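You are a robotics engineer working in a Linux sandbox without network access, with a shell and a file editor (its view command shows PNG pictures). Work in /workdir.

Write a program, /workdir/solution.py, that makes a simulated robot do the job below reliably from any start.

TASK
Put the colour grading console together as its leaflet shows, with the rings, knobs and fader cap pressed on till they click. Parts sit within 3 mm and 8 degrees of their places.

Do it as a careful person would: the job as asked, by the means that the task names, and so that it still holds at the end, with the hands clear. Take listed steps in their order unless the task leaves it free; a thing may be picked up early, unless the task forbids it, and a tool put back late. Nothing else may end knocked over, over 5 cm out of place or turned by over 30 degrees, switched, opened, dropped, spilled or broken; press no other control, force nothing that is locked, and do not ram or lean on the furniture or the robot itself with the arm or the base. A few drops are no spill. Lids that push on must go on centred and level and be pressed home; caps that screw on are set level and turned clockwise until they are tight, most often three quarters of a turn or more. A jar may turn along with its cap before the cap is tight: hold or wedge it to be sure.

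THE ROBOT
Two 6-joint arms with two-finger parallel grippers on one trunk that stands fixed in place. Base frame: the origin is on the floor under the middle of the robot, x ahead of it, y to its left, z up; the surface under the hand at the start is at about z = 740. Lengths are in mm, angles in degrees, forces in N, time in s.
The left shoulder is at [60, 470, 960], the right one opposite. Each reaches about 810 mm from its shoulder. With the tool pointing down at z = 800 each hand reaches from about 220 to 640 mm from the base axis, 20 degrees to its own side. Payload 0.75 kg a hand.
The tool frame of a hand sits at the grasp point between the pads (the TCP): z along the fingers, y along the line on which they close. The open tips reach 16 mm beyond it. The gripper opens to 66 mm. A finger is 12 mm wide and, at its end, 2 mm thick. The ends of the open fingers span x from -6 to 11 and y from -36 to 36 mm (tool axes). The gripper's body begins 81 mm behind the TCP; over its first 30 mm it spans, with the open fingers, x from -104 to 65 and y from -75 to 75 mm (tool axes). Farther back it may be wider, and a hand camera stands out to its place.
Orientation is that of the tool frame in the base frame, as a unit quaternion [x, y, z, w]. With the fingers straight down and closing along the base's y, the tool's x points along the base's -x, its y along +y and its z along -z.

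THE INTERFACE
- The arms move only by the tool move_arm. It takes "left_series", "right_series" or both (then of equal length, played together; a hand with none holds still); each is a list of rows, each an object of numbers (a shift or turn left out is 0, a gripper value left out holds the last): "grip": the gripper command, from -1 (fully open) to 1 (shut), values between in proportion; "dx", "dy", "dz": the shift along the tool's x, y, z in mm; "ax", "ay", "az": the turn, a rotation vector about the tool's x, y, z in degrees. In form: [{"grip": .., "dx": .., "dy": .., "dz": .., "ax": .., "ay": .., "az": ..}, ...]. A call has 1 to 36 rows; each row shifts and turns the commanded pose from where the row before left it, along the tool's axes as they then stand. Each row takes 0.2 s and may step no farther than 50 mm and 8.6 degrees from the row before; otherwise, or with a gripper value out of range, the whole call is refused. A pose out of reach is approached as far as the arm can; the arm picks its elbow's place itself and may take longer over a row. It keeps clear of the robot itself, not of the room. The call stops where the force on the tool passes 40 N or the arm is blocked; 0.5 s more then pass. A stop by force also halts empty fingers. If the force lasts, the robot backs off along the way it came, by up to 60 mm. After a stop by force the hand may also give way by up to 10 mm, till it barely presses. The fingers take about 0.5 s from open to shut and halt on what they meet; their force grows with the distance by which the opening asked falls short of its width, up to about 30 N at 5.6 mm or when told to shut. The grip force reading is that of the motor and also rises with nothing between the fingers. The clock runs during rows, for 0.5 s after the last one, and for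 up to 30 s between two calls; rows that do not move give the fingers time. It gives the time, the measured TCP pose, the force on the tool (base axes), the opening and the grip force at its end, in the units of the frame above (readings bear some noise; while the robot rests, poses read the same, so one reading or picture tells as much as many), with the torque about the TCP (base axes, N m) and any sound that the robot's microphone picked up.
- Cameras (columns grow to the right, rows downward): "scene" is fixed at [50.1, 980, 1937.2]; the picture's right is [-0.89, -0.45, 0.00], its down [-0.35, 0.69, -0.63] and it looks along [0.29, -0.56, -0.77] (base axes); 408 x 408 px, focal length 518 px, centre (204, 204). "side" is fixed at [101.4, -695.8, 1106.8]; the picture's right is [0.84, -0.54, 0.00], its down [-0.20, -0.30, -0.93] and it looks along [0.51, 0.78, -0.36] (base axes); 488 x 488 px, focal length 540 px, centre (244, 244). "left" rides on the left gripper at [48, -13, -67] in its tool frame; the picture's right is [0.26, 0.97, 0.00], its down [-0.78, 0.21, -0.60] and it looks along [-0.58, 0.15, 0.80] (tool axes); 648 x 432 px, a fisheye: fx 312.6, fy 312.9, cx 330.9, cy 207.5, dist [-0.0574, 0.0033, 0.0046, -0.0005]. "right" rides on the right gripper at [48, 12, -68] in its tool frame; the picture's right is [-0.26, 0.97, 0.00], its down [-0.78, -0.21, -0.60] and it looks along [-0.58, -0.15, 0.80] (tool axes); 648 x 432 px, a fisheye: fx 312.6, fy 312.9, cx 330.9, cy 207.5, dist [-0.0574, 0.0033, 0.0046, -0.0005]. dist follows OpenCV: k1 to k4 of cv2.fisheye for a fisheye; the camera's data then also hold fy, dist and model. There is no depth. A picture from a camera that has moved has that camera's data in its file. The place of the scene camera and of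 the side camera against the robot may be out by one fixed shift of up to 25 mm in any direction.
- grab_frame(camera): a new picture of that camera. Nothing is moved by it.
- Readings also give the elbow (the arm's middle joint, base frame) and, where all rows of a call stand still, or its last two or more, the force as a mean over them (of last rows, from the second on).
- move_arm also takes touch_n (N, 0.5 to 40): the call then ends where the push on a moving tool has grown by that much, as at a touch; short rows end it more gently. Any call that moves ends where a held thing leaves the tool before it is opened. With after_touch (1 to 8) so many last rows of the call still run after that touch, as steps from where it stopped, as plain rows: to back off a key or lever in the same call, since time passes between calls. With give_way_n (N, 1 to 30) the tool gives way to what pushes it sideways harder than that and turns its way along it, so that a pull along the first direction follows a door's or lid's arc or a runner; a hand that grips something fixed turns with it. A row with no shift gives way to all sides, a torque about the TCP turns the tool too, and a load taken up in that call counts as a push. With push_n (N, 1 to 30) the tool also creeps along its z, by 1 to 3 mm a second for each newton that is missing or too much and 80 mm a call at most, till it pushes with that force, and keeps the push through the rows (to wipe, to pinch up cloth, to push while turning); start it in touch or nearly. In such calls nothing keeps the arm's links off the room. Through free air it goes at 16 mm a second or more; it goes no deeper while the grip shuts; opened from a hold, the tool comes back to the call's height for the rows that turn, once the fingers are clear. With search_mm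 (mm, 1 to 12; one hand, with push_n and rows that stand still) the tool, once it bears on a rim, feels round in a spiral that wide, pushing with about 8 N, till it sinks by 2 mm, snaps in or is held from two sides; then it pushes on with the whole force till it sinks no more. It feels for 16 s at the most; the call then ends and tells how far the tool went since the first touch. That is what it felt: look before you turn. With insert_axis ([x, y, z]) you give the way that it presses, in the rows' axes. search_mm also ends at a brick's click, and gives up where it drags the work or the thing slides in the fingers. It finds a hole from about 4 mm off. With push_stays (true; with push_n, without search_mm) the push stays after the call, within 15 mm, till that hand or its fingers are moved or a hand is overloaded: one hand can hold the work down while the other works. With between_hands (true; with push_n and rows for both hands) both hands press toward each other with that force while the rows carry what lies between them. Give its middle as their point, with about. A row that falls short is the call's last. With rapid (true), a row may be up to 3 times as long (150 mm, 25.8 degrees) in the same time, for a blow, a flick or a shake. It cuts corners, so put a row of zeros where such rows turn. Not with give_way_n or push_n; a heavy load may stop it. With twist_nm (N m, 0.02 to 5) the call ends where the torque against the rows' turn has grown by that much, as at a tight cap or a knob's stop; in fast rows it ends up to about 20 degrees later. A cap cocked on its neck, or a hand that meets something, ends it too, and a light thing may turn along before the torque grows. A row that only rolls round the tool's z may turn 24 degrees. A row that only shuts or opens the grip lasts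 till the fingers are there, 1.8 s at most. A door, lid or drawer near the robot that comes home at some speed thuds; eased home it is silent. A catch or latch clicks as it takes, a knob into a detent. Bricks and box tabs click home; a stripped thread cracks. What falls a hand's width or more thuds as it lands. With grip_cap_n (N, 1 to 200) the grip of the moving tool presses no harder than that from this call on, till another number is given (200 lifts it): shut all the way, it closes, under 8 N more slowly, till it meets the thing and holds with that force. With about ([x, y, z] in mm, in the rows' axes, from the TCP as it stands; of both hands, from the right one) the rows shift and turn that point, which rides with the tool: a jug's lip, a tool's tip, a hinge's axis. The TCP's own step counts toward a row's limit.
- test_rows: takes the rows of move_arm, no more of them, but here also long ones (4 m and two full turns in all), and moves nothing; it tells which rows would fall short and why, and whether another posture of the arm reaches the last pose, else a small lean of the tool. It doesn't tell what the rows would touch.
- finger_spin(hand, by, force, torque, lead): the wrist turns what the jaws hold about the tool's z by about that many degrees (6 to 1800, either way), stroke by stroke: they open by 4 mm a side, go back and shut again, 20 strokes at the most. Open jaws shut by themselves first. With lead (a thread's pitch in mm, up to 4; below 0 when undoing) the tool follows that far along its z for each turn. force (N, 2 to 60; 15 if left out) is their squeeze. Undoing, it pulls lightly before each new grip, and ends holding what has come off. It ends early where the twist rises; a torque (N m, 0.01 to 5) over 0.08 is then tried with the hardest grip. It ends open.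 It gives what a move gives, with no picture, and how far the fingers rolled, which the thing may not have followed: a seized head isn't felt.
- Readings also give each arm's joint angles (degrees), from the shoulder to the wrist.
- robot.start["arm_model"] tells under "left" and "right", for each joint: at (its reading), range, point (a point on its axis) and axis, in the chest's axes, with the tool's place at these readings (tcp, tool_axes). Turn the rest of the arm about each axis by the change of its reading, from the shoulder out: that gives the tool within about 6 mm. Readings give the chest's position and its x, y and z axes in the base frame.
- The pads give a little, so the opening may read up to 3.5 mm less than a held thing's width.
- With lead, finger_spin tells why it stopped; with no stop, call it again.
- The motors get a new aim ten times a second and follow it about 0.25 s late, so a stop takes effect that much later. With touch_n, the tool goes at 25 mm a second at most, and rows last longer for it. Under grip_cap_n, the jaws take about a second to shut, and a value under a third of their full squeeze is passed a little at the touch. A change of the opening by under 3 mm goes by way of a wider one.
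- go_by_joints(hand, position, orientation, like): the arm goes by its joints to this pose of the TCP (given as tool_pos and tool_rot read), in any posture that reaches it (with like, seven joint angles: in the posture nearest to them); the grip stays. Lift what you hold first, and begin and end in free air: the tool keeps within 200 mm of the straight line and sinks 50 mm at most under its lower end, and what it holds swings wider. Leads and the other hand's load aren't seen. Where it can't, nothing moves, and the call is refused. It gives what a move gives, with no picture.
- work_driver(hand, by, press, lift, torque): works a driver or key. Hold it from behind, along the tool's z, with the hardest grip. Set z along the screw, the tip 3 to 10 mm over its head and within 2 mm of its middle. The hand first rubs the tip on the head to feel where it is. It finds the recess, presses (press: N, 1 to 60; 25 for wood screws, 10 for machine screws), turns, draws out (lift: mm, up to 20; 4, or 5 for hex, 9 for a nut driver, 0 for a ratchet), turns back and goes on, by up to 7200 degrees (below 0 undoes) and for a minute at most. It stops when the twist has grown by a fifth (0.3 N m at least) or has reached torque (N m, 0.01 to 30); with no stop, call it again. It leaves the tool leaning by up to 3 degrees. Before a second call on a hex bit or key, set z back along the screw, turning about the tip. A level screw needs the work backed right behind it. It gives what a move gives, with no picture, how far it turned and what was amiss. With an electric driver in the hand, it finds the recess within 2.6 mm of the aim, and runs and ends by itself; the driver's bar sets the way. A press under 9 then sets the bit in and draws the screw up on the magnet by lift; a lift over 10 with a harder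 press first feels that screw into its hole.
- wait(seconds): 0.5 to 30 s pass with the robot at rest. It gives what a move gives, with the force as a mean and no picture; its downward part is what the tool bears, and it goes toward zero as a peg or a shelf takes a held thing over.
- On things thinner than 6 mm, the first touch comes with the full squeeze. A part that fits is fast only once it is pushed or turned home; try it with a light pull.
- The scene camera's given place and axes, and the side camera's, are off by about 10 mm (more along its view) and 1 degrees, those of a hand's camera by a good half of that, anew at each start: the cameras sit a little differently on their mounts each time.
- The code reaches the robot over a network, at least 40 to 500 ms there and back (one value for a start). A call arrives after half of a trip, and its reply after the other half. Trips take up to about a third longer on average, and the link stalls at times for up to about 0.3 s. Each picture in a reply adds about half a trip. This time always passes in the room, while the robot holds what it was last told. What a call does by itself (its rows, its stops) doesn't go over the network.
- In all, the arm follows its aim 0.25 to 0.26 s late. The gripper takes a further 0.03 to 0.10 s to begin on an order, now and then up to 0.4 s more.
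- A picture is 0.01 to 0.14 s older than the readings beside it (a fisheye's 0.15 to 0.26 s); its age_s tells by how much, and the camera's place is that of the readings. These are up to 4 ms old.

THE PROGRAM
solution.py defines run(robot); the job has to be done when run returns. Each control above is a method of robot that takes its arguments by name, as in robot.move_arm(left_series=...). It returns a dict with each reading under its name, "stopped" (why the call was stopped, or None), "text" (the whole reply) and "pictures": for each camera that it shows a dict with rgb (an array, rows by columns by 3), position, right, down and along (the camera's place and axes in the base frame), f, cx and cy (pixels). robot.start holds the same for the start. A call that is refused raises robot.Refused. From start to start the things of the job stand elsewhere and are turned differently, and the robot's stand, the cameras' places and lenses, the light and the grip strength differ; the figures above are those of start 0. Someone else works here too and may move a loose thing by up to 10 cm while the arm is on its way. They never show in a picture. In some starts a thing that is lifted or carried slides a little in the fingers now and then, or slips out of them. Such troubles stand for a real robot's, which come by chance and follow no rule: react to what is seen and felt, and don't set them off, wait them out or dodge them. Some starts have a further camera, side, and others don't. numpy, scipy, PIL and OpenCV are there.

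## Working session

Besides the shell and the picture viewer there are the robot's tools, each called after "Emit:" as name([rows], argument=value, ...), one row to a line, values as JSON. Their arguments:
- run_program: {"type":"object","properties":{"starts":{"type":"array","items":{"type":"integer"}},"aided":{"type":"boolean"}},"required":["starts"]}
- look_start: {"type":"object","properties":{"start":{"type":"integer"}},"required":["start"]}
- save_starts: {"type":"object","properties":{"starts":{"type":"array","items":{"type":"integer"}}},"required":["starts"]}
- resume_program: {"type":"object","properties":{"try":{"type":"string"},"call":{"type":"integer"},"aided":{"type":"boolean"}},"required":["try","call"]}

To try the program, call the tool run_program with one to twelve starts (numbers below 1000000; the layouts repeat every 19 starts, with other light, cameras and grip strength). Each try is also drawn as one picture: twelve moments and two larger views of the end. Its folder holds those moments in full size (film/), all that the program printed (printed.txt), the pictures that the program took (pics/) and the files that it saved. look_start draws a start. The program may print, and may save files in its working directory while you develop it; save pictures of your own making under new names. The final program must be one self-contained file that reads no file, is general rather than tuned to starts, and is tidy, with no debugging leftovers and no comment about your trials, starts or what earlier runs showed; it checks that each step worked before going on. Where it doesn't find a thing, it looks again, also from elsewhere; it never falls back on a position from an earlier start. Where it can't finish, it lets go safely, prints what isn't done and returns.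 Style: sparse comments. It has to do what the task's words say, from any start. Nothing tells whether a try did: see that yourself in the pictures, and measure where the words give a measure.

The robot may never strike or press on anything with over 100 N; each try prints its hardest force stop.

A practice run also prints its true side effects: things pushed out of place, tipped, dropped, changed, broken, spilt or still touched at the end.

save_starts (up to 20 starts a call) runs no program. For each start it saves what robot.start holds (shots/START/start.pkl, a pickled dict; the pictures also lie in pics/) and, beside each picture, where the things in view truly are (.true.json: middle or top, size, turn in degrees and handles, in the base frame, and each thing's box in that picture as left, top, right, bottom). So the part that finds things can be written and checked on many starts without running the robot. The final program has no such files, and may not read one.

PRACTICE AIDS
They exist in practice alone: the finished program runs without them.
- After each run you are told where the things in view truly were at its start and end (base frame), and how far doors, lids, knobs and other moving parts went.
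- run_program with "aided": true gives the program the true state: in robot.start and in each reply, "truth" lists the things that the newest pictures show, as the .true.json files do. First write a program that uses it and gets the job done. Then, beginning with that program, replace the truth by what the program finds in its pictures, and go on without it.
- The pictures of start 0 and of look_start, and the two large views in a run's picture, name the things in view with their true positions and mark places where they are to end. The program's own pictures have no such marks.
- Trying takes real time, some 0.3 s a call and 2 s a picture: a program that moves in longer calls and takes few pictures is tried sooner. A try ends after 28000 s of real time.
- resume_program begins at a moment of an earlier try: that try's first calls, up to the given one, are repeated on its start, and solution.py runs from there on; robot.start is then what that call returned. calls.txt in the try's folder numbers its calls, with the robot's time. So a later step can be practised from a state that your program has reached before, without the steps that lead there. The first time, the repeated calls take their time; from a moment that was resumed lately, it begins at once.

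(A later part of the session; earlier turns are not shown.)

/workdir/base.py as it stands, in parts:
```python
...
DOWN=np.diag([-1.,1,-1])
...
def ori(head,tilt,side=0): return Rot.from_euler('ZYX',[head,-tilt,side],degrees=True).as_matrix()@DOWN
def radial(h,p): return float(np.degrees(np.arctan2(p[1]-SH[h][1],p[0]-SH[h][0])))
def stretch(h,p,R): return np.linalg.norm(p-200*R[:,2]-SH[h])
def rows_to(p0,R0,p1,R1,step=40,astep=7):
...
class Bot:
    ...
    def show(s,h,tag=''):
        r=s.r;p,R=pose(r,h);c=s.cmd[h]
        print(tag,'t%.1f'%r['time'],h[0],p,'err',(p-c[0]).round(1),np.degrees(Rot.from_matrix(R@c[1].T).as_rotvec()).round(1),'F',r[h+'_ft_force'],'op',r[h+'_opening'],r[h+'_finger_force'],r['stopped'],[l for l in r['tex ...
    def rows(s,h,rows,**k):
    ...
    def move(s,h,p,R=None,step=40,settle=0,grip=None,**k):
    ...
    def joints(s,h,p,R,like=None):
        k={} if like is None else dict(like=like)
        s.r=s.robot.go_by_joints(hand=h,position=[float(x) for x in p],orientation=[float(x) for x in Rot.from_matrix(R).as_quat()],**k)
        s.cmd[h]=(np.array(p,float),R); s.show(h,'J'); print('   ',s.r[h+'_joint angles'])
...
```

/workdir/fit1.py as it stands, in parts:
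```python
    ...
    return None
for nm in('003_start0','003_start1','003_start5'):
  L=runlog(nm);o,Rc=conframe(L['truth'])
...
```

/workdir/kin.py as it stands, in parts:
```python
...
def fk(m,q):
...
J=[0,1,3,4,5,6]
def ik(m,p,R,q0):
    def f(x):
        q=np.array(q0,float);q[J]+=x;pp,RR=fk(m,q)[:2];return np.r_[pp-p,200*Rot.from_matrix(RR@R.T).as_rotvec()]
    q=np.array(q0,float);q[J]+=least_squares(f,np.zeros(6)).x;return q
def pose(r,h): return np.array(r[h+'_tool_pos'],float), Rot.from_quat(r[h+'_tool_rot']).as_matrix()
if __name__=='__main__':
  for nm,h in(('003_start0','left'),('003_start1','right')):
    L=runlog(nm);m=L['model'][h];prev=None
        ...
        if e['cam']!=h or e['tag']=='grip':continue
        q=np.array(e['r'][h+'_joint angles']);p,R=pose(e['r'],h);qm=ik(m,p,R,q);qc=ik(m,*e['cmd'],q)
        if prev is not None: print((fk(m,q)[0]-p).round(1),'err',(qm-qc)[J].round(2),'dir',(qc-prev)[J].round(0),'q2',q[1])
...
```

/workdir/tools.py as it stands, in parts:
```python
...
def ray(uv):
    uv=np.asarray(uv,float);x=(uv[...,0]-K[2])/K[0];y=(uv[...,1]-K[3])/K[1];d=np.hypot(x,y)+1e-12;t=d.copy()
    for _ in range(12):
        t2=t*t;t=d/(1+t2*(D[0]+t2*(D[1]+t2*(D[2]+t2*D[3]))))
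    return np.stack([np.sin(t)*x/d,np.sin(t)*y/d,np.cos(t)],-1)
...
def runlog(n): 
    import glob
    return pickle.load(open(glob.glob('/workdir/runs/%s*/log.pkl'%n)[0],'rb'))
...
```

View /workdir/tmp/a.png

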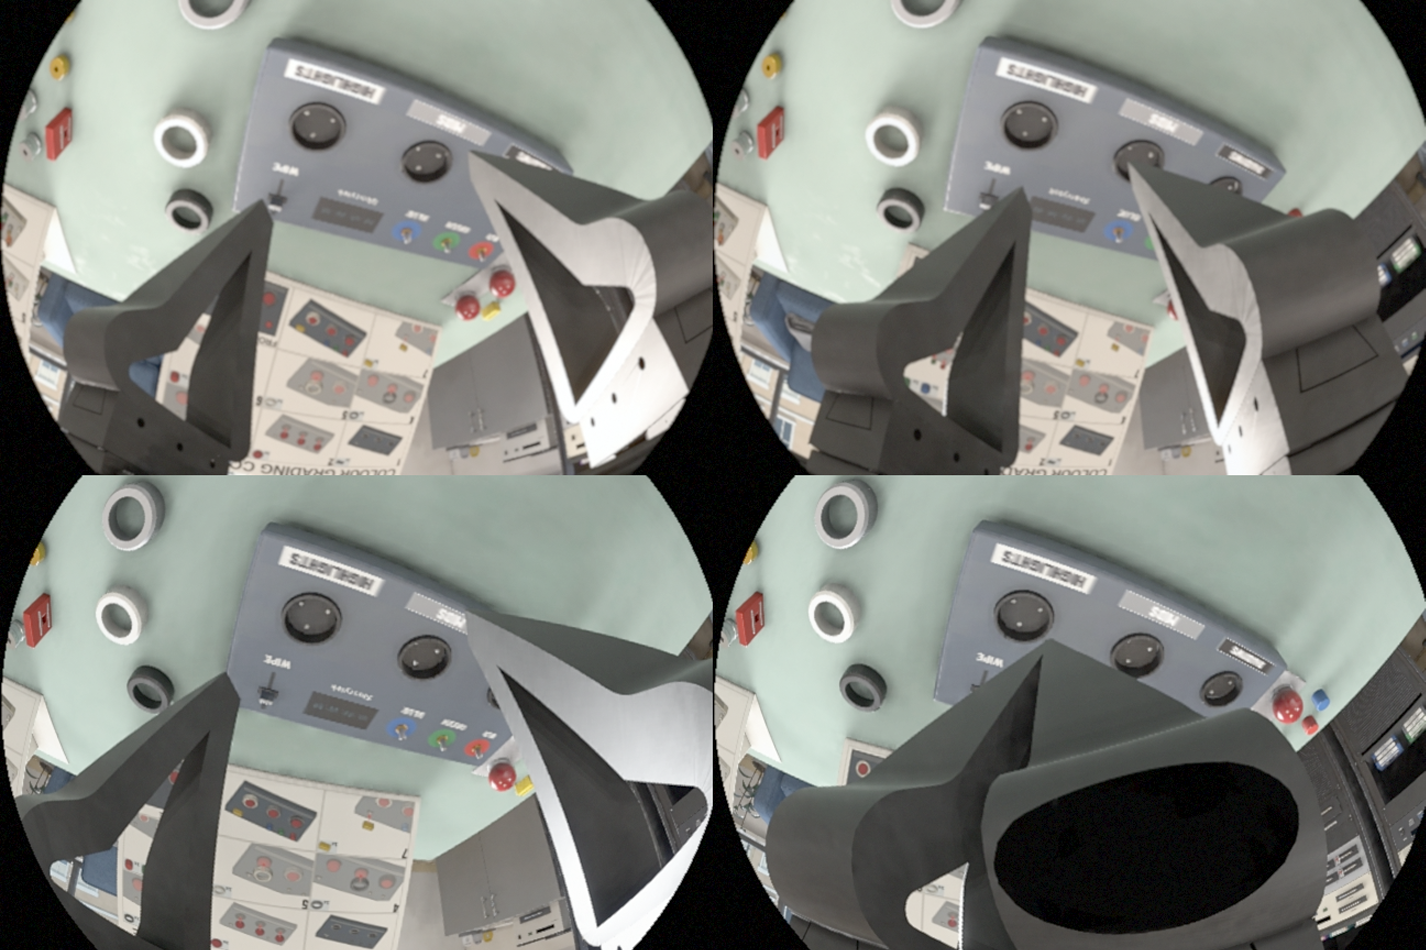

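```bash
cd /workdir; cat > fing1.py <<'E'
from tools import *
R0=np.array([[-0.2565, -0.7755, -0.5769], [0.9665, -0.2059, -0.153], [-0.0001, -0.5969, 0.8023]]);u,_,v=np.linalg.svd(R0);R0=u@v
t0=np.array([47.61,12.63,-68.45])
def cam(x): return t0+x[:3],R0@Rot.from_rotvec(np.radians(x[3:])).as_matrix()
c0=cam(np.array([6.1,-.1,-6.8,.3,.4,.2]));c5=cam(np.array([-5.1,3.1,4.3,.7,.3,.2]))
obs=[(c0,-1,66.2,[(263,198),(272,221),(120,298),(252,450)]),(c0,1,66.2,[(471,153),(470,176),(648,203),(565,408)]),
(c0,-1,33,[(309,186),(318,208),(175,290),(306,450)]),(c0,1,33,[(418,161),(417,184),(587,218),(504,436)]),
(c5,-1,66.2,[(227,198),(239,223),(50,320),(211,465)]),(c5,1,66.2,[(469,138),(468,169),(690,181),(575,440)])]
def rays(k):
    for (p,R),s,op,pts in obs:
        d=R@ray(np.array(pts[k])/1.1);p=p.copy();p[1]=s*p[1]-op/2;d[1]*=s;yield p,d
T=[]
for k in(0,1):
    s=least_squares(lambda x:np.concatenate([np.cross(x-p,d) for p,d in rays(k)]),np.zeros(3));print(s.x,np.abs(s.fun).max());T.append(s.x)
for k in(2,3):
    a=T[k-2]
    def f(x):
        e=np.array([x[0],x[1],-40.])-a
        return [np.cross(e,d)@(p-a)/np.linalg.norm(np.cross(e,d)) for p,d in rays(k)]
    s=least_squares(f,[10 if k==2 else -10,10]);print(s.x,s.fun)
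    e=np.array([*s.x,-40])-a
    print([ (a+e*np.linalg.lstsq(np.stack([e,-d],1),p-a,rcond=None)[0][0]).round() for p,d in rays(k)])
E
python3 fing1.py
```

```text
[ 6.31  1.46 18.9 ] 0.9590573044740083
[-0.12 -0.44 14.87] 1.1951930646297768
[20.04 24.72] [ 0.9  -0.57 -0.5   0.32 -0.35  0.21]
[array([ 19.,  22., -34.]), array([ 19.,  24., -37.]), array([ 18.,  22., -32.]), array([ 20.,  24., -38.]), array([ 20.,  25., -40.]), array([ 19.,  24., -37.])]
[-23.53   6.65] [-0.35  0.36 -0.26  0.12  0.38 -0.23]
[array([-28.,   8., -51.]), array([-28.,   8., -52.]), array([-28.,   8., -51.]), array([-29.,   8., -54.]), array([-27.,   8., -49.]), array([-28.,   8., -51.])]
```

```bash
cd /workdir; cat > fit2.py <<'E'
from kin import *
import matplotlib; matplotlib.use('Agg'); import matplotlib.pyplot as plt
fig,A=plt.subplots(2,6,figsize=(16,6))
for nm in('003_start0','003_start1','003_start5'):
  for k,h in enumerate(('left','right')):
    L=runlog(nm);m=L['model'][h];E=[];T=[]
    for e in L['log']:
        if e['cam']!=h:continue
        q=np.array(e['r'][h+'_joint angles']);p,R=pose(e['r'],h);qm=ik(m,p,R,q);qc=ik(m,*e['cmd'],q)
        _,_,pts,ax=fk(m,qm);F=np.array(e['r'][h+'_ft_force']);M=np.array(e['r'][h+'_ft_torque'])
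        T.append([ax[j]@(np.cross((p-pts[j])/1000,F)+M) for j in J]);E.append((qm-qc)[J])
    E=np.array(E);T=np.array(T)
    for j in range(6):A[k,j].plot(E[:,j],T[:,j],'.');A[k,j].grid(True);A[k,j].set_title(h+str(J[j]+1))
plt.tight_layout();plt.savefig('tmp/a.png',dpi=80)
E
python3 fit2.py
```

```text
Traceback (most recent call last):
  File "/workdir/fit2.py", line 2, in <module>
    import matplotlib; matplotlib.use('Agg'); import matplotlib.pyplot as plt
    ^^^^^^^^^^^^^^^^^
ModuleNotFoundError: No module named 'matplotlib'
```

View /workdir/tmp/a.png

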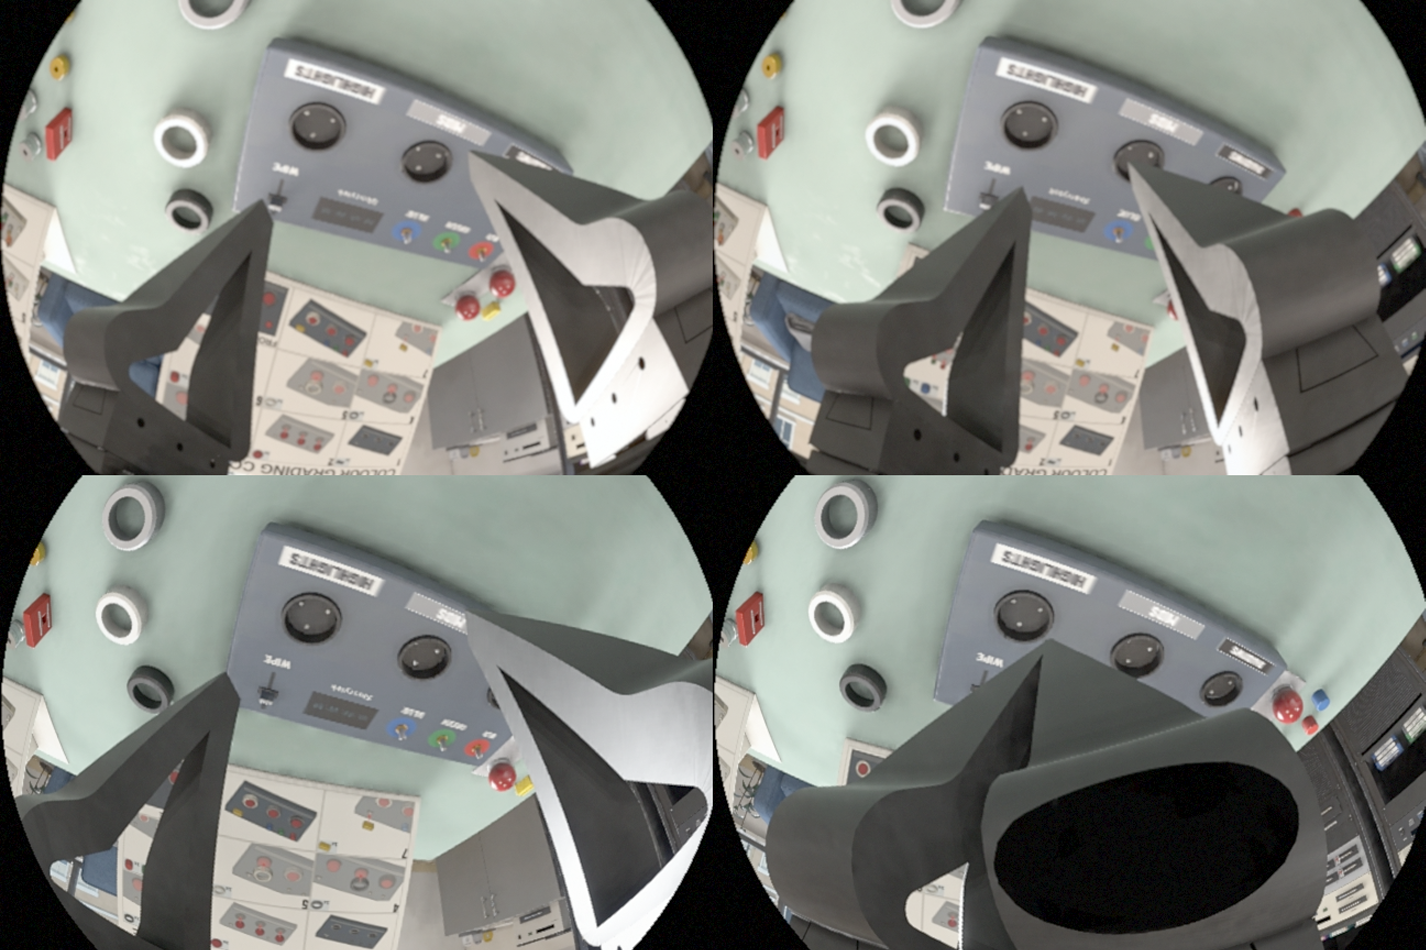

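```bash
cd /workdir; cat > fit2.py <<'E'
from kin import *
def gravity(m,q):
    p,R,pts,ax=fk(m,q);ms=[(pts[1]*.4+pts[3]*.6,.8,1),(pts[3]*.5+pts[5]*.5,.7,3),(pts[5]+R[:,2]*80,.8,6)]
    return np.array([sum(np.cross(c-pts[j],[0,0,-9.81*w])@ax[j] for c,w,l in ms if l>=j)/1000 for j in range(7)])
if __name__=='__main__':
 for nm in('003_start0','003_start1','003_start5'):
  for k,h in enumerate(('left','right')):
    L=runlog(nm);m=L['model'][h];E=[];T=[];G=[]
    for e in L['log']:
        if e['cam']!=h:continue
        q=np.array(e['r'][h+'_joint angles']);p,R=pose(e['r'],h);qm=ik(m,p,R,q);qc=ik(m,*e['cmd'],q)
        _,_,pts,ax=fk(m,qm);F=np.array(e['r'][h+'_ft_force']);M=np.array(e['r'][h+'_ft_torque'])
        T.append([ax[j]@(np.cross((p-pts[j])/1000,F)+M) for j in J]);E.append((qm-qc)[J]);G.append(gravity(m,q)[J])
    E=np.array(E);T=np.array(T);G=np.array(G);o=''
    for j in range(6):
        A=np.c_[T[:,j],np.ones(len(T)),G[:,j]-G[:,j].mean()];x=np.linalg.lstsq(A,E[:,j],rcond=1e-6)[0]
        o+='| %.2f %.2f %.2f r%.2f T%.1f:%.1f'%(*x,(A@x-E[:,j]).std(),T[:,j].min(),T[:,j].max())
    print(nm[-1],h[0],o)
E
python3 fit2.py
```

```text
0 l | -0.02 0.06 0.00 r0.19 T-1.8:1.2| -0.00 1.26 0.18 r1.21 T-2.2:3.8| 0.08 -0.02 -0.71 r0.71 T-4.8:5.9| -0.06 -1.56 0.51 r0.43 T-0.3:0.3| -0.01 0.19 -0.57 r0.43 T-4.3:5.3| -1.26 0.57 -3887.21 r0.60 T-0.1:0.1
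0 r | 0.06 -0.06 0.00 r0.14 T-0.9:1.1| 0.13 -0.13 -0.00 r0.88 T-1.1:3.8| 0.09 -0.04 -1.15 r0.47 T-4.0:5.9| 0.82 0.07 0.80 r0.35 T-0.4:0.3| 0.01 0.26 1.44 r0.38 T-2.8:4.6| -2.87 -0.07 -52.05 r0.40 T-0.1:0.1
1 l | 0.10 -0.10 0.00 r0.24 T-1.8:2.2| -0.16 0.33 0.09 r1.15 T-1.3:3.1| 0.12 -0.37 -2.77 r0.72 T-4.9:5.9| -0.47 0.06 0.64 r0.19 T-0.4:0.3| -0.02 0.21 1.99 r0.48 T-3.9:4.6| -2.03 -0.20 -1055.55 r0.34 T-0.1:0.1
1 r | 0.01 -0.04 0.00 r0.20 T-1.3:1.2| 0.08 0.09 0.00 r1.10 T-2.3:3.2| 0.13 -0.13 -0.01 r0.40 T-3.8:6.0| 1.07 0.27 0.00 r0.28 T-0.4:0.2| -0.05 0.31 1.81 r0.29 T-2.6:4.6| 1.51 -0.21 3653.10 r0.35 T-0.1:0.1
5 l | 0.04 0.02 0.00 r0.14 T-1.9:2.2| -0.28 1.38 -0.02 r0.97 T-3.3:4.1| 0.07 0.48 0.61 r0.36 T-6.1:6.9| 0.24 -1.17 -0.63 r0.30 T-0.3:0.5| -0.01 -0.11 -0.32 r0.32 T-4.9:5.6| 2.63 0.29 -536.40 r0.38 T-0.1:0.1
5 r | 0.08 0.01 0.00 r0.15 T-1.7:1.5| -0.18 0.52 0.21 r1.06 T-3.0:3.2| 0.08 -0.23 -0.57 r0.27 T-5.3:6.7| 0.65 0.48 0.30 r0.34 T-0.4:0.3| -0.00 0.35 1.00 r0.26 T-3.6:5.2| -0.92 -0.05 182.26 r0.33 T-0.1:0.1
```

```bash
cd /workdir; cat >> base.py <<'E'
from scipy.optimize import least_squares
import sys
J=[0,1,3,4,5,6]
def fk(m,q):
    R=np.eye(3);t=np.zeros(3)
    for i in J:
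        a=np.array(m['axis'][i],float);c=np.array(m['point'][i],float)
        Q=Rot.from_rotvec(a/np.linalg.norm(a)*np.radians(q[i]-m['at'][i])).as_matrix()
        t=t+R@(c-Q@c);R=R@Q
    u,_,v=np.linalg.svd(R@np.array(m['tool_axes']).T)
    return R@m['tcp']+t+[0,0,960],u@v
def ik(m,p,R,q0):
    def f(x):
        q=np.array(q0,float);q[J]+=x;pp,RR=fk(m,q);return np.r_[pp-p,200*Rot.from_matrix(RR@R.T).as_rotvec()]
    q=np.array(q0,float);q[J]+=least_squares(f,np.zeros(6)).x;return q
sys.stdout=open('out.txt','w',buffering=1)
np.set_printoptions(suppress=True,linewidth=170,precision=2)
E
cat > e2.py <<'E'
def run(robot):
    b=Bot(robot);h='right';m=robot.start['arm_model'][h];rec=[]
    b.move('left',[330,520,1020],DOWN)
    p=np.array([400,-200,950.]);b.move(h,p,ori(radial(h,p),5))
    for a in (60,120,150): b.move(h,p,ori(radial(h,p)-a,0))
    p=np.array([520,-80,870.]);R=ori(radial(h,p)-155,-22);print(stretch(h,p,R))
    b.joints(h,p,R);q0=ik(m,p,R,b.r[h+'_joint angles'])
    def note(tag,qc):
        r=b.r;rec.append((tag,r['time'],qc,ik(m,*pose(r,h),r[h+'_joint angles']),r[h+'_joint angles'],r[h+'_ft_force'],r[h+'_ft_torque'],pose(r,h)[0]))
    note('j',q0)
    for i in range(8): b.r=robot.wait(seconds=1); note('wait',q0)
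    for j in J:
        q=q0.copy();st=.2 if j==0 else .5
        for s in [1]*5+[-1]*10+[1]*5:
            q[j]+=s*st;b.move(h,*fk(m,q));note('s%d'%j,q.copy())
    for k in range(3):
        b.move(h,p+[-80,0,60],R);b.move(h,p,R);note('loop',q0)
    for k in range(2):
        b.move(h,p+[0,0,-40],R);b.move(h,p,R);note('up',q0)
        for i in range(5): b.r=robot.wait(seconds=2); note('wait',q0)
        rows=[];c=(p,R)
        for a in list(np.linspace(2.5,0.2,12)*(-1)**np.arange(12))+[0]:
            q=q0.copy();q[J]+=a*np.array([.3,1,-1,.6,.6,.6]);n=fk(m,q);rows+=rows_to(*c,*n,step=50)+[{}];c=n
        b.rows(h,rows[:36]);note('dither',q0)
    b.joints(h,p,R);note('j',q0)
    pickle.dump(rec,open('log.pkl','wb'))
E
cat base.py e2.py > solution.py
```

```text
(no output)
```

Emit:
run_program(starts=[0])

```text
start 0: the program ran to its end; ended at 179 s after 157 calls; force stops 0; side effects: none; picture: runs/004_start0/film.png
truly, at the start (base frame, mm): grading console case middle [488.0, -100.0, 763.0], turned -84.0 degrees; trackball middle [504.0, 117.0, 765.0], turned -93.0 degrees; trackball middle [574.0, 113.0, 765.0], turned -93.0 degrees; trackball middle [644.0, 109.0, 765.0], turned -93.0 degrees; black trackball ring middle [636.0, -288.0, 749.0], turned 94.0 degrees; grey trackball ring middle [399.0, -315.0, 749.0], turned 110.0 degrees; white trackball ring middle [539.0, -309.0, 749.0], turned 102.0 degrees; red trim knob middle [434.0, 145.0, 749.0], turned 115.0 degrees; green trim knob middle [571.0, 234.0, 749.0], turned 87.0 degrees; blue trim knob middle [523.0, 242.0, 749.0], turned 87.0 degrees; yellow fader cap middle [658.0, 182.0, 749.0], turned 6.0 degrees; brass thumb nut middle [440.0, -475.0, 747.0], turned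 90.0 degrees; brass thumb nut middle [500.0, -475.0, 747.0], turned 90.0 degrees; red film gate middle [575.0, -468.0, 760.0], turned -5.0 degrees; white guide roller middle [433.0, -540.0, 752.0], turned -90.0 degrees; white guide roller middle [491.0, -540.0, 752.0], turned -90.0 degrees
truly, at the end (base frame, mm): grading console case middle [488.0, -100.0, 763.0], turned -84.0 degrees; trackball middle [504.0, 117.0, 765.0], turned -93.0 degrees; trackball middle [574.0, 113.0, 765.0], turned -93.0 degrees; trackball middle [644.0, 109.0, 765.0], turned -93.0 degrees; black trackball ring middle [636.0, -288.0, 749.0], turned 94.0 degrees; grey trackball ring middle [399.0, -315.0, 749.0], turned 110.0 degrees; white trackball ring middle [539.0, -309.0, 749.0], turned 102.0 degrees; red trim knob middle [434.0, 145.0, 749.0], turned 115.0 degrees; green trim knob middle [571.0, 234.0, 749.0], turned 87.0 degrees; blue trim knob middle [523.0, 242.0, 749.0], turned 87.0 degrees; yellow fader cap middle [658.0, 182.0, 749.0], turned 6.0 degrees; ball rest middle [574.0, 113.0, 744.0], turned -93.0 degrees; grading console leaflet middle [813.0, -75.0, 873.0], turned -97.0 degrees; red film gate middle [575.0, -468.0, 760.0], turned -5.0 degrees; brass thumb nut middle [500.0, -475.0, 747.0], turned 90.0 degrees; brass thumb nut middle [440.0, -475.0, 747.0], turned 90.0 degrees
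```

```bash
cd /workdir; python3 -c "
from kin import *
rec=runlog('004');q0=rec[0][2];print(q0)
for k,(tag,t,qc,q,qr,F,T,p) in enumerate(rec):
    if tag[0]=='s':
        j=int(tag[1])
        if (k-9)%20==0: print(); print(tag,end=' ')
        print('%.1f>%.2f'%(qc[j]-q0[j],q[j]-q0[j]),end=' ')
        if (k-9)%20 in(4,14): print(F,T,end=' ')
        if (k-9)%20==19: print('\n   ',(q-qc)[J],end='')
    else: print('\n',tag,t,(q-qc)[J],F,T,p,end='')
"
```

```text
[ 36.91  42.99   0.    63.2   12.6   54.86 146.02]

 j 11.8 [ 0.19  0.3   0.91 -0.34  0.37  0.12] [-15.1, -10.3, 0.1] [-0.19, 0.15, 0.02] [514.3 -82.8 860.7]
 wait 13.4 [ 0.17  0.32  1.02 -0.18 -0.25  0.15] [-12.9, -9.6, 1.7] [-0.18, 0.18, 0.07] [515.5 -81.9 860.5]
 wait 15.1 [ 0.16  0.38  0.89 -0.19 -0.17  0.16] [-11.2, -8.2, 1.9] [-0.15, 0.12, 0.07] [515.8 -81.8 860.6]
 wait 16.8 [ 0.17  0.39  0.87 -0.19 -0.27  0.16] [-10.1, -7.8, 1.5] [-0.18, 0.15, 0.03] [516.1 -81.5 860.8]
 wait 18.6 [ 0.16  0.46  0.74 -0.2  -0.21  0.17] [-8.9, -7.1, 2.8] [-0.14, 0.11, 0.01] [516.4 -81.4 860.8]
 wait 20.2 [ 0.15  0.5   0.68 -0.2  -0.19  0.15] [-8.5, -6.5, 1.7] [-0.18, 0.1, 0.01] [516.6 -81.4 860.7]
 wait 21.8 [ 0.13  0.51  0.68 -0.19 -0.19  0.14] [-6.0, -4.5, 1.4] [-0.11, 0.09, 0.04] [516.7 -81.5 860.6]
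 wait 23.5 [ 0.09  0.57  0.6  -0.04 -0.17  0.02] [-6.5, -4.8, 2.7] [-0.1, 0.09, 0.06] [516.9 -81.4 860.5]
 wait 25.1 [ 0.08  0.59  0.58 -0.04 -0.17  0.02] [-5.8, -4.5, 1.5] [-0.11, 0.06, 0.01] [517.  -81.4 860.4]
s0 0.2>0.08 0.4>0.22 0.6>0.45 0.8>0.69 1.0>0.89 [-10.5, -9.0, -0.4] [0.15, -0.11, -0.06] 0.8>0.90 0.6>0.74 0.4>0.46 0.2>0.39 0.0>0.14 -0.2>-0.09 -0.4>-0.35 -0.6>-0.55 -0.8>-0.75 -1.0>-0.82 [-11.4, -6.6, 0.6] [0.15, -0.2, -0.07] -0.8>-0.84 -0.6>-0.83 -0.4>-0.57 -0.2>-0.34 0.0>-0.09 
    [-0.09  0.82  0.34 -0.15 -0.02  0.08]
s1 0.5>0.85 1.0>1.33 1.5>2.02 2.0>2.43 2.5>2.88 [-8.9, -6.3, 1.4] [0.2, -0.2, -0.06] 2.0>2.96 1.5>2.90 1.0>2.90 0.5>2.95 0.0>2.84 -0.5>2.35 -1.0>1.98 -1.5>1.47 -2.0>1.01 -2.5>0.68 [-0.4, 0.2, -7.9] [0.19, -0.2, -0.08] -2.0>0.66 -1.5>0.57 -1.0>0.59 -0.5>0.65 0.0>0.54 
    [-0.01  0.54  0.17  0.1  -0.15 -0.15]
s3 0.5>0.64 1.0>0.60 1.5>1.34 2.0>1.79 2.5>1.87 [1.3, 1.1, 3.0] [0.13, -0.12, -0.06] 2.0>2.02 1.5>1.58 1.0>1.15 0.5>0.43 -0.0>0.49 -0.5>-0.03 -1.0>-0.67 -1.5>-1.10 -2.0>-2.00 -2.5>-2.17 [-13.9, -9.3, 0.3] [-0.16, 0.05, 0.03] -2.0>-1.81 -1.5>-1.68 -1.0>-1.58 -0.5>-0.30 -0.0>-0.36 
    [-0.04  1.06 -0.36 -0.02 -0.   -0.21]
s4 0.5>0.23 1.0>0.68 1.5>1.52 2.0>1.43 2.5>2.24 [-5.6, -3.2, 1.0] [-0.01, -0.15, 0.0] 2.0>2.15 1.5>1.52 1.0>1.28 0.5>0.34 0.0>0.21 -0.5>-0.35 -1.0>-0.76 -1.5>-1.59 -2.0>-1.69 -2.5>-2.46 [9.1, 6.0, 3.3] [-0.1, 0.28, 0.03] -2.0>-2.49 -1.5>-1.82 -1.0>-1.11 -0.5>-1.11 0.0>-0.29 
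    [ 0.01  1.16  0.27 -0.29  0.17  0.14]
s5 0.5>0.40 1.0>0.69 1.5>1.60 2.0>1.99 2.5>2.21 [-0.1, 0.8, 0.2] [0.2, -0.15, -0.06] 2.0>2.18 1.5>2.09 1.0>1.73 0.5>0.82 0.0>0.44 -0.5>-0.22 -1.0>-0.89 -1.5>-1.39 -2.0>-1.34 -2.5>-1.93 [-4.4, -4.4, 0.8] [-0.12, 0.01, 0.11] -2.0>-2.03 -1.5>-1.60 -1.0>-0.78 -0.5>-0.55 0.0>-0.17 
    [-0.04  1.29 -0.1  -0.12 -0.17 -0.07]
s6 0.5>0.15 1.0>0.84 1.5>1.39 2.0>2.00 2.5>2.50 [-13.3, -9.4, -1.4] [0.13, -0.24, -0.03] 2.0>1.66 1.5>1.64 1.0>1.25 0.5>1.18 0.0>0.32 -0.5>0.04 -1.0>-0.32 -1.5>-1.24 -2.0>-1.22 -2.5>-2.23 [0.2, -0.4, 1.5] [-0.02, 0.13, 0.0] -2.0>-1.91 -1.5>-1.73 -1.0>-1.39 -0.5>-0.20 0.0>0.14 
    [ 0.06  1.25  0.12 -0.17  0.22  0.14]
 loop 131.4 [ 0.3   0.37  1.05 -0.38 -0.23  0.43] [-14.8, -11.6, 0.8] [0.1, -0.21, -0.04] [514.7 -81.5 859.7]
 loop 133.9 [ 0.27  0.32  0.89 -0.4  -0.01  0.45] [-16.3, -11.0, 0.0] [0.06, -0.21, -0.03] [515.  -81.6 861. ]
 loop 136.4 [ 0.05  0.19  1.34 -0.29 -0.3   0.22] [-14.9, -10.8, 0.0] [0.04, -0.26, -0.01] [515.6 -83.8 860. ]
 up 138.1 [-0.    3.66 -0.1   0.06 -0.08 -0.07] [-0.9, -0.7, -6.9] [0.14, -0.1, -0.03] [515.  -83.6 832.5]
 wait 140.8 [-0.01  3.58 -0.39  0.01  0.16  0.01] [1.5, 0.4, -7.0] [0.18, -0.16, -0.01] [515.7 -83.2 834.7]
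 wait 143.4 [-0.02  3.57 -0.63 -0.14  0.29  0.04] [1.5, 1.5, -5.9] [0.17, -0.12, -0.04] [516.6 -83.1 836.1]
 wait 146.1 [-0.07  3.48 -0.68 -0.    0.32 -0.06] [3.6, 2.9, -4.7] [0.14, -0.08, 0.0] [517.  -83.  837.3]
 wait 148.7 [-0.03  3.4  -0.74 -0.03  0.34  0.01] [4.6, 4.0, -5.3] [0.13, -0.07, -0.03] [517.1 -82.5 838.5]
 wait 151.3 [-0.02  3.27 -0.68 -0.18  0.3   0.09] [5.2, 4.0, -4.5] [0.07, -0.07, -0.03] [517.4 -82.7 839.5]
 dither 157.2 [-0.01  2.    0.35 -0.01 -0.03 -0.21] [-2.2, -1.2, -2.5] [0.0, -0.17, -0.01] [516.  -83.2 847. ]
 up 158.8 [-0.05  2.71  1.36  0.29 -0.46 -0.31] [-0.4, -0.9, -6.8] [0.17, -0.13, -0.06] [511.8 -86.  834.2]
 wait 161.5 [-0.03  2.55  1.14  0.26 -0.19 -0.37] [0.7, 0.9, -6.4] [0.2, -0.14, -0.04] [512.1 -85.5 836.9]
 wait 164.1 [-0.04  2.41  1.13  0.24 -0.28 -0.28] [2.1, 2.5, -5.0] [0.15, -0.14, -0.08] [512.8 -85.3 838.5]
 wait 166.8 [-0.01  2.28  1.16  0.08 -0.31 -0.16] [3.7, 3.3, -4.6] [0.14, -0.09, -0.02] [513.  -85.3 839.6]
 wait 169.4 [-0.04  2.2   1.09  0.21 -0.27 -0.24] [4.5, 3.1, -5.1] [0.12, -0.07, -0.06] [513.3 -85.  840.8]
 wait 172.1 [-0.05  2.14  1.05  0.2  -0.28 -0.24] [4.8, 3.6, -5.2] [0.12, -0.08, -0.02] [513.7 -84.9 841.7]
 dither 178.1 [-0.06  1.6   0.55  0.08 -0.3  -0.05] [7.6, 5.8, -0.6] [-0.14, 0.15, 0.05] [516.8 -83.  850.3]
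 j 179.0 [-0.06  1.59  0.54  0.08 -0.29 -0.05] [2.2, 1.0, -2.1] [0.03, -0.09, -0.06] [516.8 -83.  850.4]
```

```bash
cd /workdir; python3 -c "
from kin import *
rec=runlog('004');q0=rec[0][2]
for k,(tag,t,qc,q,qr,F,T,p) in enumerate(rec):
    if tag in('s0','s1'): print(tag,(q-qc)[J],np.array(qr)[J],F,T,p)
"
```

```text
s0 [-0.12  0.6   0.58 -0.03 -0.18  0.01] [ 37.   43.6  63.8  12.4  54.6 146.1] [-1.2, -1.4, 1.9] [-0.08, 0.14, 0.02] [517.  -81.4 860.3]
s0 [-0.18  0.63  0.49  0.09 -0.   -0.14] [ 37.1  43.6  63.8  12.7  54.7 145.9] [-12.7, -9.5, 0.7] [0.06, -0.29, -0.06] [515.7 -80.1 860.4]
s0 [-0.15  0.61  0.56  0.04 -0.08 -0.06] [ 37.3  43.6  63.8  12.7  54.7 145.9] [-9.1, -7.5, -0.3] [0.03, -0.17, 0.01] [514.2 -78.4 860.3]
s0 [-0.11  0.61  0.56 -0.04 -0.13  0.21] [ 37.6  43.6  63.8  12.7  54.7 146.1] [-7.5, -6.6, 0.9] [0.04, -0.03, -0.01] [512.8 -76.6 860.3]
s0 [-0.11  0.69  0.4  -0.05  0.17  0.03] [ 37.8  43.6  63.8  12.6  54.9 146.1] [-10.5, -9.0, -0.4] [0.15, -0.11, -0.06] [511.1 -75.2 860.1]
s0 [ 0.1   0.7   0.36 -0.06  0.2   0.05] [ 37.8  43.6  63.7  12.6  54.9 146. ] [-10.3, -8.4, -0.5] [0.15, -0.13, -0.04] [511.1 -75.1 860.2]
s0 [ 0.14  0.66  0.49 -0.13  0.03 -0.09] [ 37.6  43.6  63.7  12.6  54.9 145.8] [-6.4, -3.8, 0.9] [-0.03, -0.13, 0.0] [512.3 -76.5 860. ]
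s0 [ 0.06  0.65  0.5   0.2   0.06 -0.26] [ 37.4  43.7  63.7  12.7  54.9 145.9] [-7.8, -5.3, 0.0] [0.06, -0.17, -0.03] [513.6 -78.  860.2]
s0 [ 0.19  0.73  0.35 -0.12  0.11  0.14] [ 37.3  43.7  63.6  12.5  55.  146.2] [-9.6, -6.7, 0.6] [0.22, -0.19, -0.09] [514.9 -79.1 860. ]
s0 [ 0.14  0.65  0.45 -0.06  0.13  0.03] [ 37.1  43.7  63.6  12.5  55.  146.2] [-6.2, -4.5, 1.0] [0.12, -0.14, -0.1] [516.2 -81.2 860.2]
s0 [ 0.11  0.72  0.37 -0.12  0.19 -0.17] [ 36.8  43.7  63.6  12.5  55.  145.9] [-8.2, -5.1, 0.9] [0.09, -0.23, -0.08] [517.9 -83.1 859.9]
s0 [ 0.05  0.75  0.35  0.06  0.18 -0.15] [ 36.6  43.7  63.6  12.6  55.  145.9] [-5.7, -3.5, 0.8] [-0.04, -0.11, 0.03] [519.4 -84.7 859.8]
s0 [0.05 0.81 0.16 0.04 0.33 0.01] [ 36.4  43.7  63.6  12.7  55.  145.9] [-8.5, -5.0, 1.8] [0.06, -0.24, -0.04] [521.  -86.1 860.2]
s0 [ 0.05  0.76  0.28 -0.19  0.27  0.15] [ 36.1  43.7  63.5  12.5  55.1 146.1] [-9.0, -7.2, 0.9] [0.2, -0.15, -0.05] [522.5 -88.5 859.9]
s0 [ 0.18  0.86  0.1  -0.21  0.49  0.19] [ 36.1  43.8  63.5  12.4  55.1 146.2] [-11.4, -6.6, 0.6] [0.15, -0.2, -0.07] [522.9 -89.  859.8]
s0 [-0.04  0.88  0.05 -0.2   0.51  0.17] [ 36.1  43.8  63.5  12.4  55.2 146.3] [-14.3, -10.1, -0.5] [0.2, -0.2, -0.07] [523.1 -89.1 859.8]
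s0 [-0.23  0.83  0.25  0.16 -0.08 -0.28] [ 36.1  43.8  63.5  12.7  54.8 145.8] [6.7, 4.5, 3.2] [-0.23, 0.16, 0.09] [523.5 -87.7 859.9]
s0 [-0.17  0.87  0.2   0.11  0.03 -0.25] [ 36.3  43.8  63.6  12.7  54.7 145.8] [4.5, 2.3, 2.0] [-0.2, 0.21, 0.09] [521.7 -85.8 859.7]
s0 [-0.14  0.8   0.37  0.03 -0.14  0.09] [ 36.5  43.8  63.6  12.7  54.7 146. ] [4.4, 1.4, 2.0] [-0.14, 0.18, 0.08] [520.2 -84.3 859.5]
s0 [-0.09  0.82  0.34 -0.15 -0.02  0.08] [ 36.8  43.8  63.6  12.6  54.8 146. ] [-6.3, -3.8, 1.3] [0.16, -0.12, -0.05] [518.5 -82.8 859.3]
s1 [-0.09  0.35  0.45 -0.13 -0.05  0.05] [ 36.8  43.9  63.6  12.4  54.9 146.1] [-9.7, -7.7, 1.0] [0.2, -0.19, -0.02] [518.1 -83.1 858.3]
s1 [-0.05  0.33  0.38 -0.25 -0.23  0.15] [ 36.8  44.3  63.6  12.4  54.6 146.2] [-1.9, -2.8, 3.4] [0.06, 0.07, 0.0] [518.1 -83.1 853.8]
s1 [ 0.    0.52  0.22 -0.37  0.15  0.31] [ 36.9  44.9  63.6  12.3  54.8 146.3] [-11.4, -9.9, 1.5] [0.18, -0.2, -0.1] [516.4 -83.9 847.1]
s1 [-0.03  0.43  0.21  0.07 -0.01  0.18] [ 36.9  45.3  63.6  12.6  54.7 146.2] [-1.4, -1.8, 3.5] [-0.19, 0.13, 0.07] [515.8 -83.3 843.3]
s1 [ 0.02  0.38  0.46 -0.01 -0.13  0.26] [ 36.9  45.9  63.6  12.6  54.8 146.2] [-8.9, -6.3, 1.4] [0.2, -0.2, -0.06] [514.2 -84.2 837.3]
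s1 [ 0.07  0.96  0.33 -0.31  0.15  0.38] [ 37.   45.9  63.6  12.3  55.  146.4] [-3.7, -2.7, 0.9] [-0.08, 0.25, 0.05] [513.9 -84.7 836.8]
s1 [ 0.08  1.4   0.46 -0.28 -0.04  0.29] [ 37.   45.9  63.6  12.4  55.  146.3] [-0.5, 0.2, -0.5] [-0.13, 0.12, 0.05] [513.9 -84.5 836.8]
s1 [ 0.09  1.9   0.42 -0.29 -0.01  0.31] [ 37.   45.9  63.6  12.4  55.  146.3] [3.5, 1.9, -2.5] [-0.2, 0.31, 0.07] [513.9 -84.4 837. ]
s1 [ 0.04  2.45  0.29 -0.14  0.08  0.21] [ 37.   45.9  63.6  12.4  54.9 146.3] [15.7, 11.0, -3.2] [-0.15, 0.28, 0.09] [514.2 -84.3 837.2]
s1 [ 0.06  2.84  0.31 -0.3   0.3   0.23] [ 37.   45.8  63.5  12.3  55.2 146.3] [11.7, 8.7, -5.0] [-0.03, 0.22, 0.04] [513.8 -84.8 838. ]
s1 [ 0.04  2.85  0.11 -0.08  0.29  0.11] [ 36.9  45.2  63.5  12.6  54.9 146.1] [14.2, 11.6, -3.4] [-0.23, 0.15, 0.07] [515.2 -83.2 844.4]
s1 [ 0.05  2.98  0.18 -0.1   0.24  0.1 ] [ 36.9  44.9  63.5  12.6  54.9 146.1] [9.3, 5.9, -5.7] [0.11, -0.03, -0.01] [515.6 -82.8 847.9]
s1 [ 0.01  2.97  0.3  -0.11  0.16  0.02] [ 36.9  44.4  63.5  12.5  55.  146.1] [4.7, 2.8, -6.1] [0.18, -0.17, -0.08] [516.4 -82.8 852.5]
s1 [-0.01  3.01  0.24  0.15  0.14 -0.23] [ 36.9  44.   63.5  12.7  54.9 145.8] [11.7, 8.2, -4.0] [-0.2, 0.18, 0.05] [517.2 -81.7 857.9]
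s1 [-0.03  3.18  0.33  0.15  0.14 -0.28] [ 36.9  43.7  63.5  12.7  55.1 145.8] [-0.4, 0.2, -7.9] [0.19, -0.2, -0.08] [517.4 -81.7 860.8]
s1 [-0.01  2.66  0.01 -0.05  0.35 -0.12] [ 36.9  43.6  63.3  12.6  55.2 145.8] [-4.3, -2.9, -5.4] [0.2, -0.18, -0.1] [518.2 -81.4 862.6]
s1 [-0.03  2.07  0.14  0.11  0.1  -0.25] [ 36.9  43.6  63.3  12.6  55.  145.8] [3.4, 2.9, -1.9] [-0.08, -0.03, -0.02] [518.5 -81.1 863.1]
s1 [-0.03  1.59  0.06  0.1   0.15 -0.24] [ 36.9  43.6  63.3  12.7  55.  145.8] [2.8, 2.4, 0.3] [-0.21, 0.18, 0.1] [518.6 -81.  863.3]
s1 [-0.05  1.15 -0.04 -0.04  0.31 -0.17] [ 36.9  43.6  63.3  12.5  55.  145.9] [-8.7, -7.4, 0.8] [0.19, -0.16, -0.07] [518.8 -81.5 863.1]
s1 [-0.01  0.54  0.17  0.1  -0.15 -0.15] [ 36.9  43.6  63.3  12.8  54.8 145.8] [0.4, 1.3, 3.9] [-0.23, 0.18, 0.09] [519.  -80.6 863.5]
```

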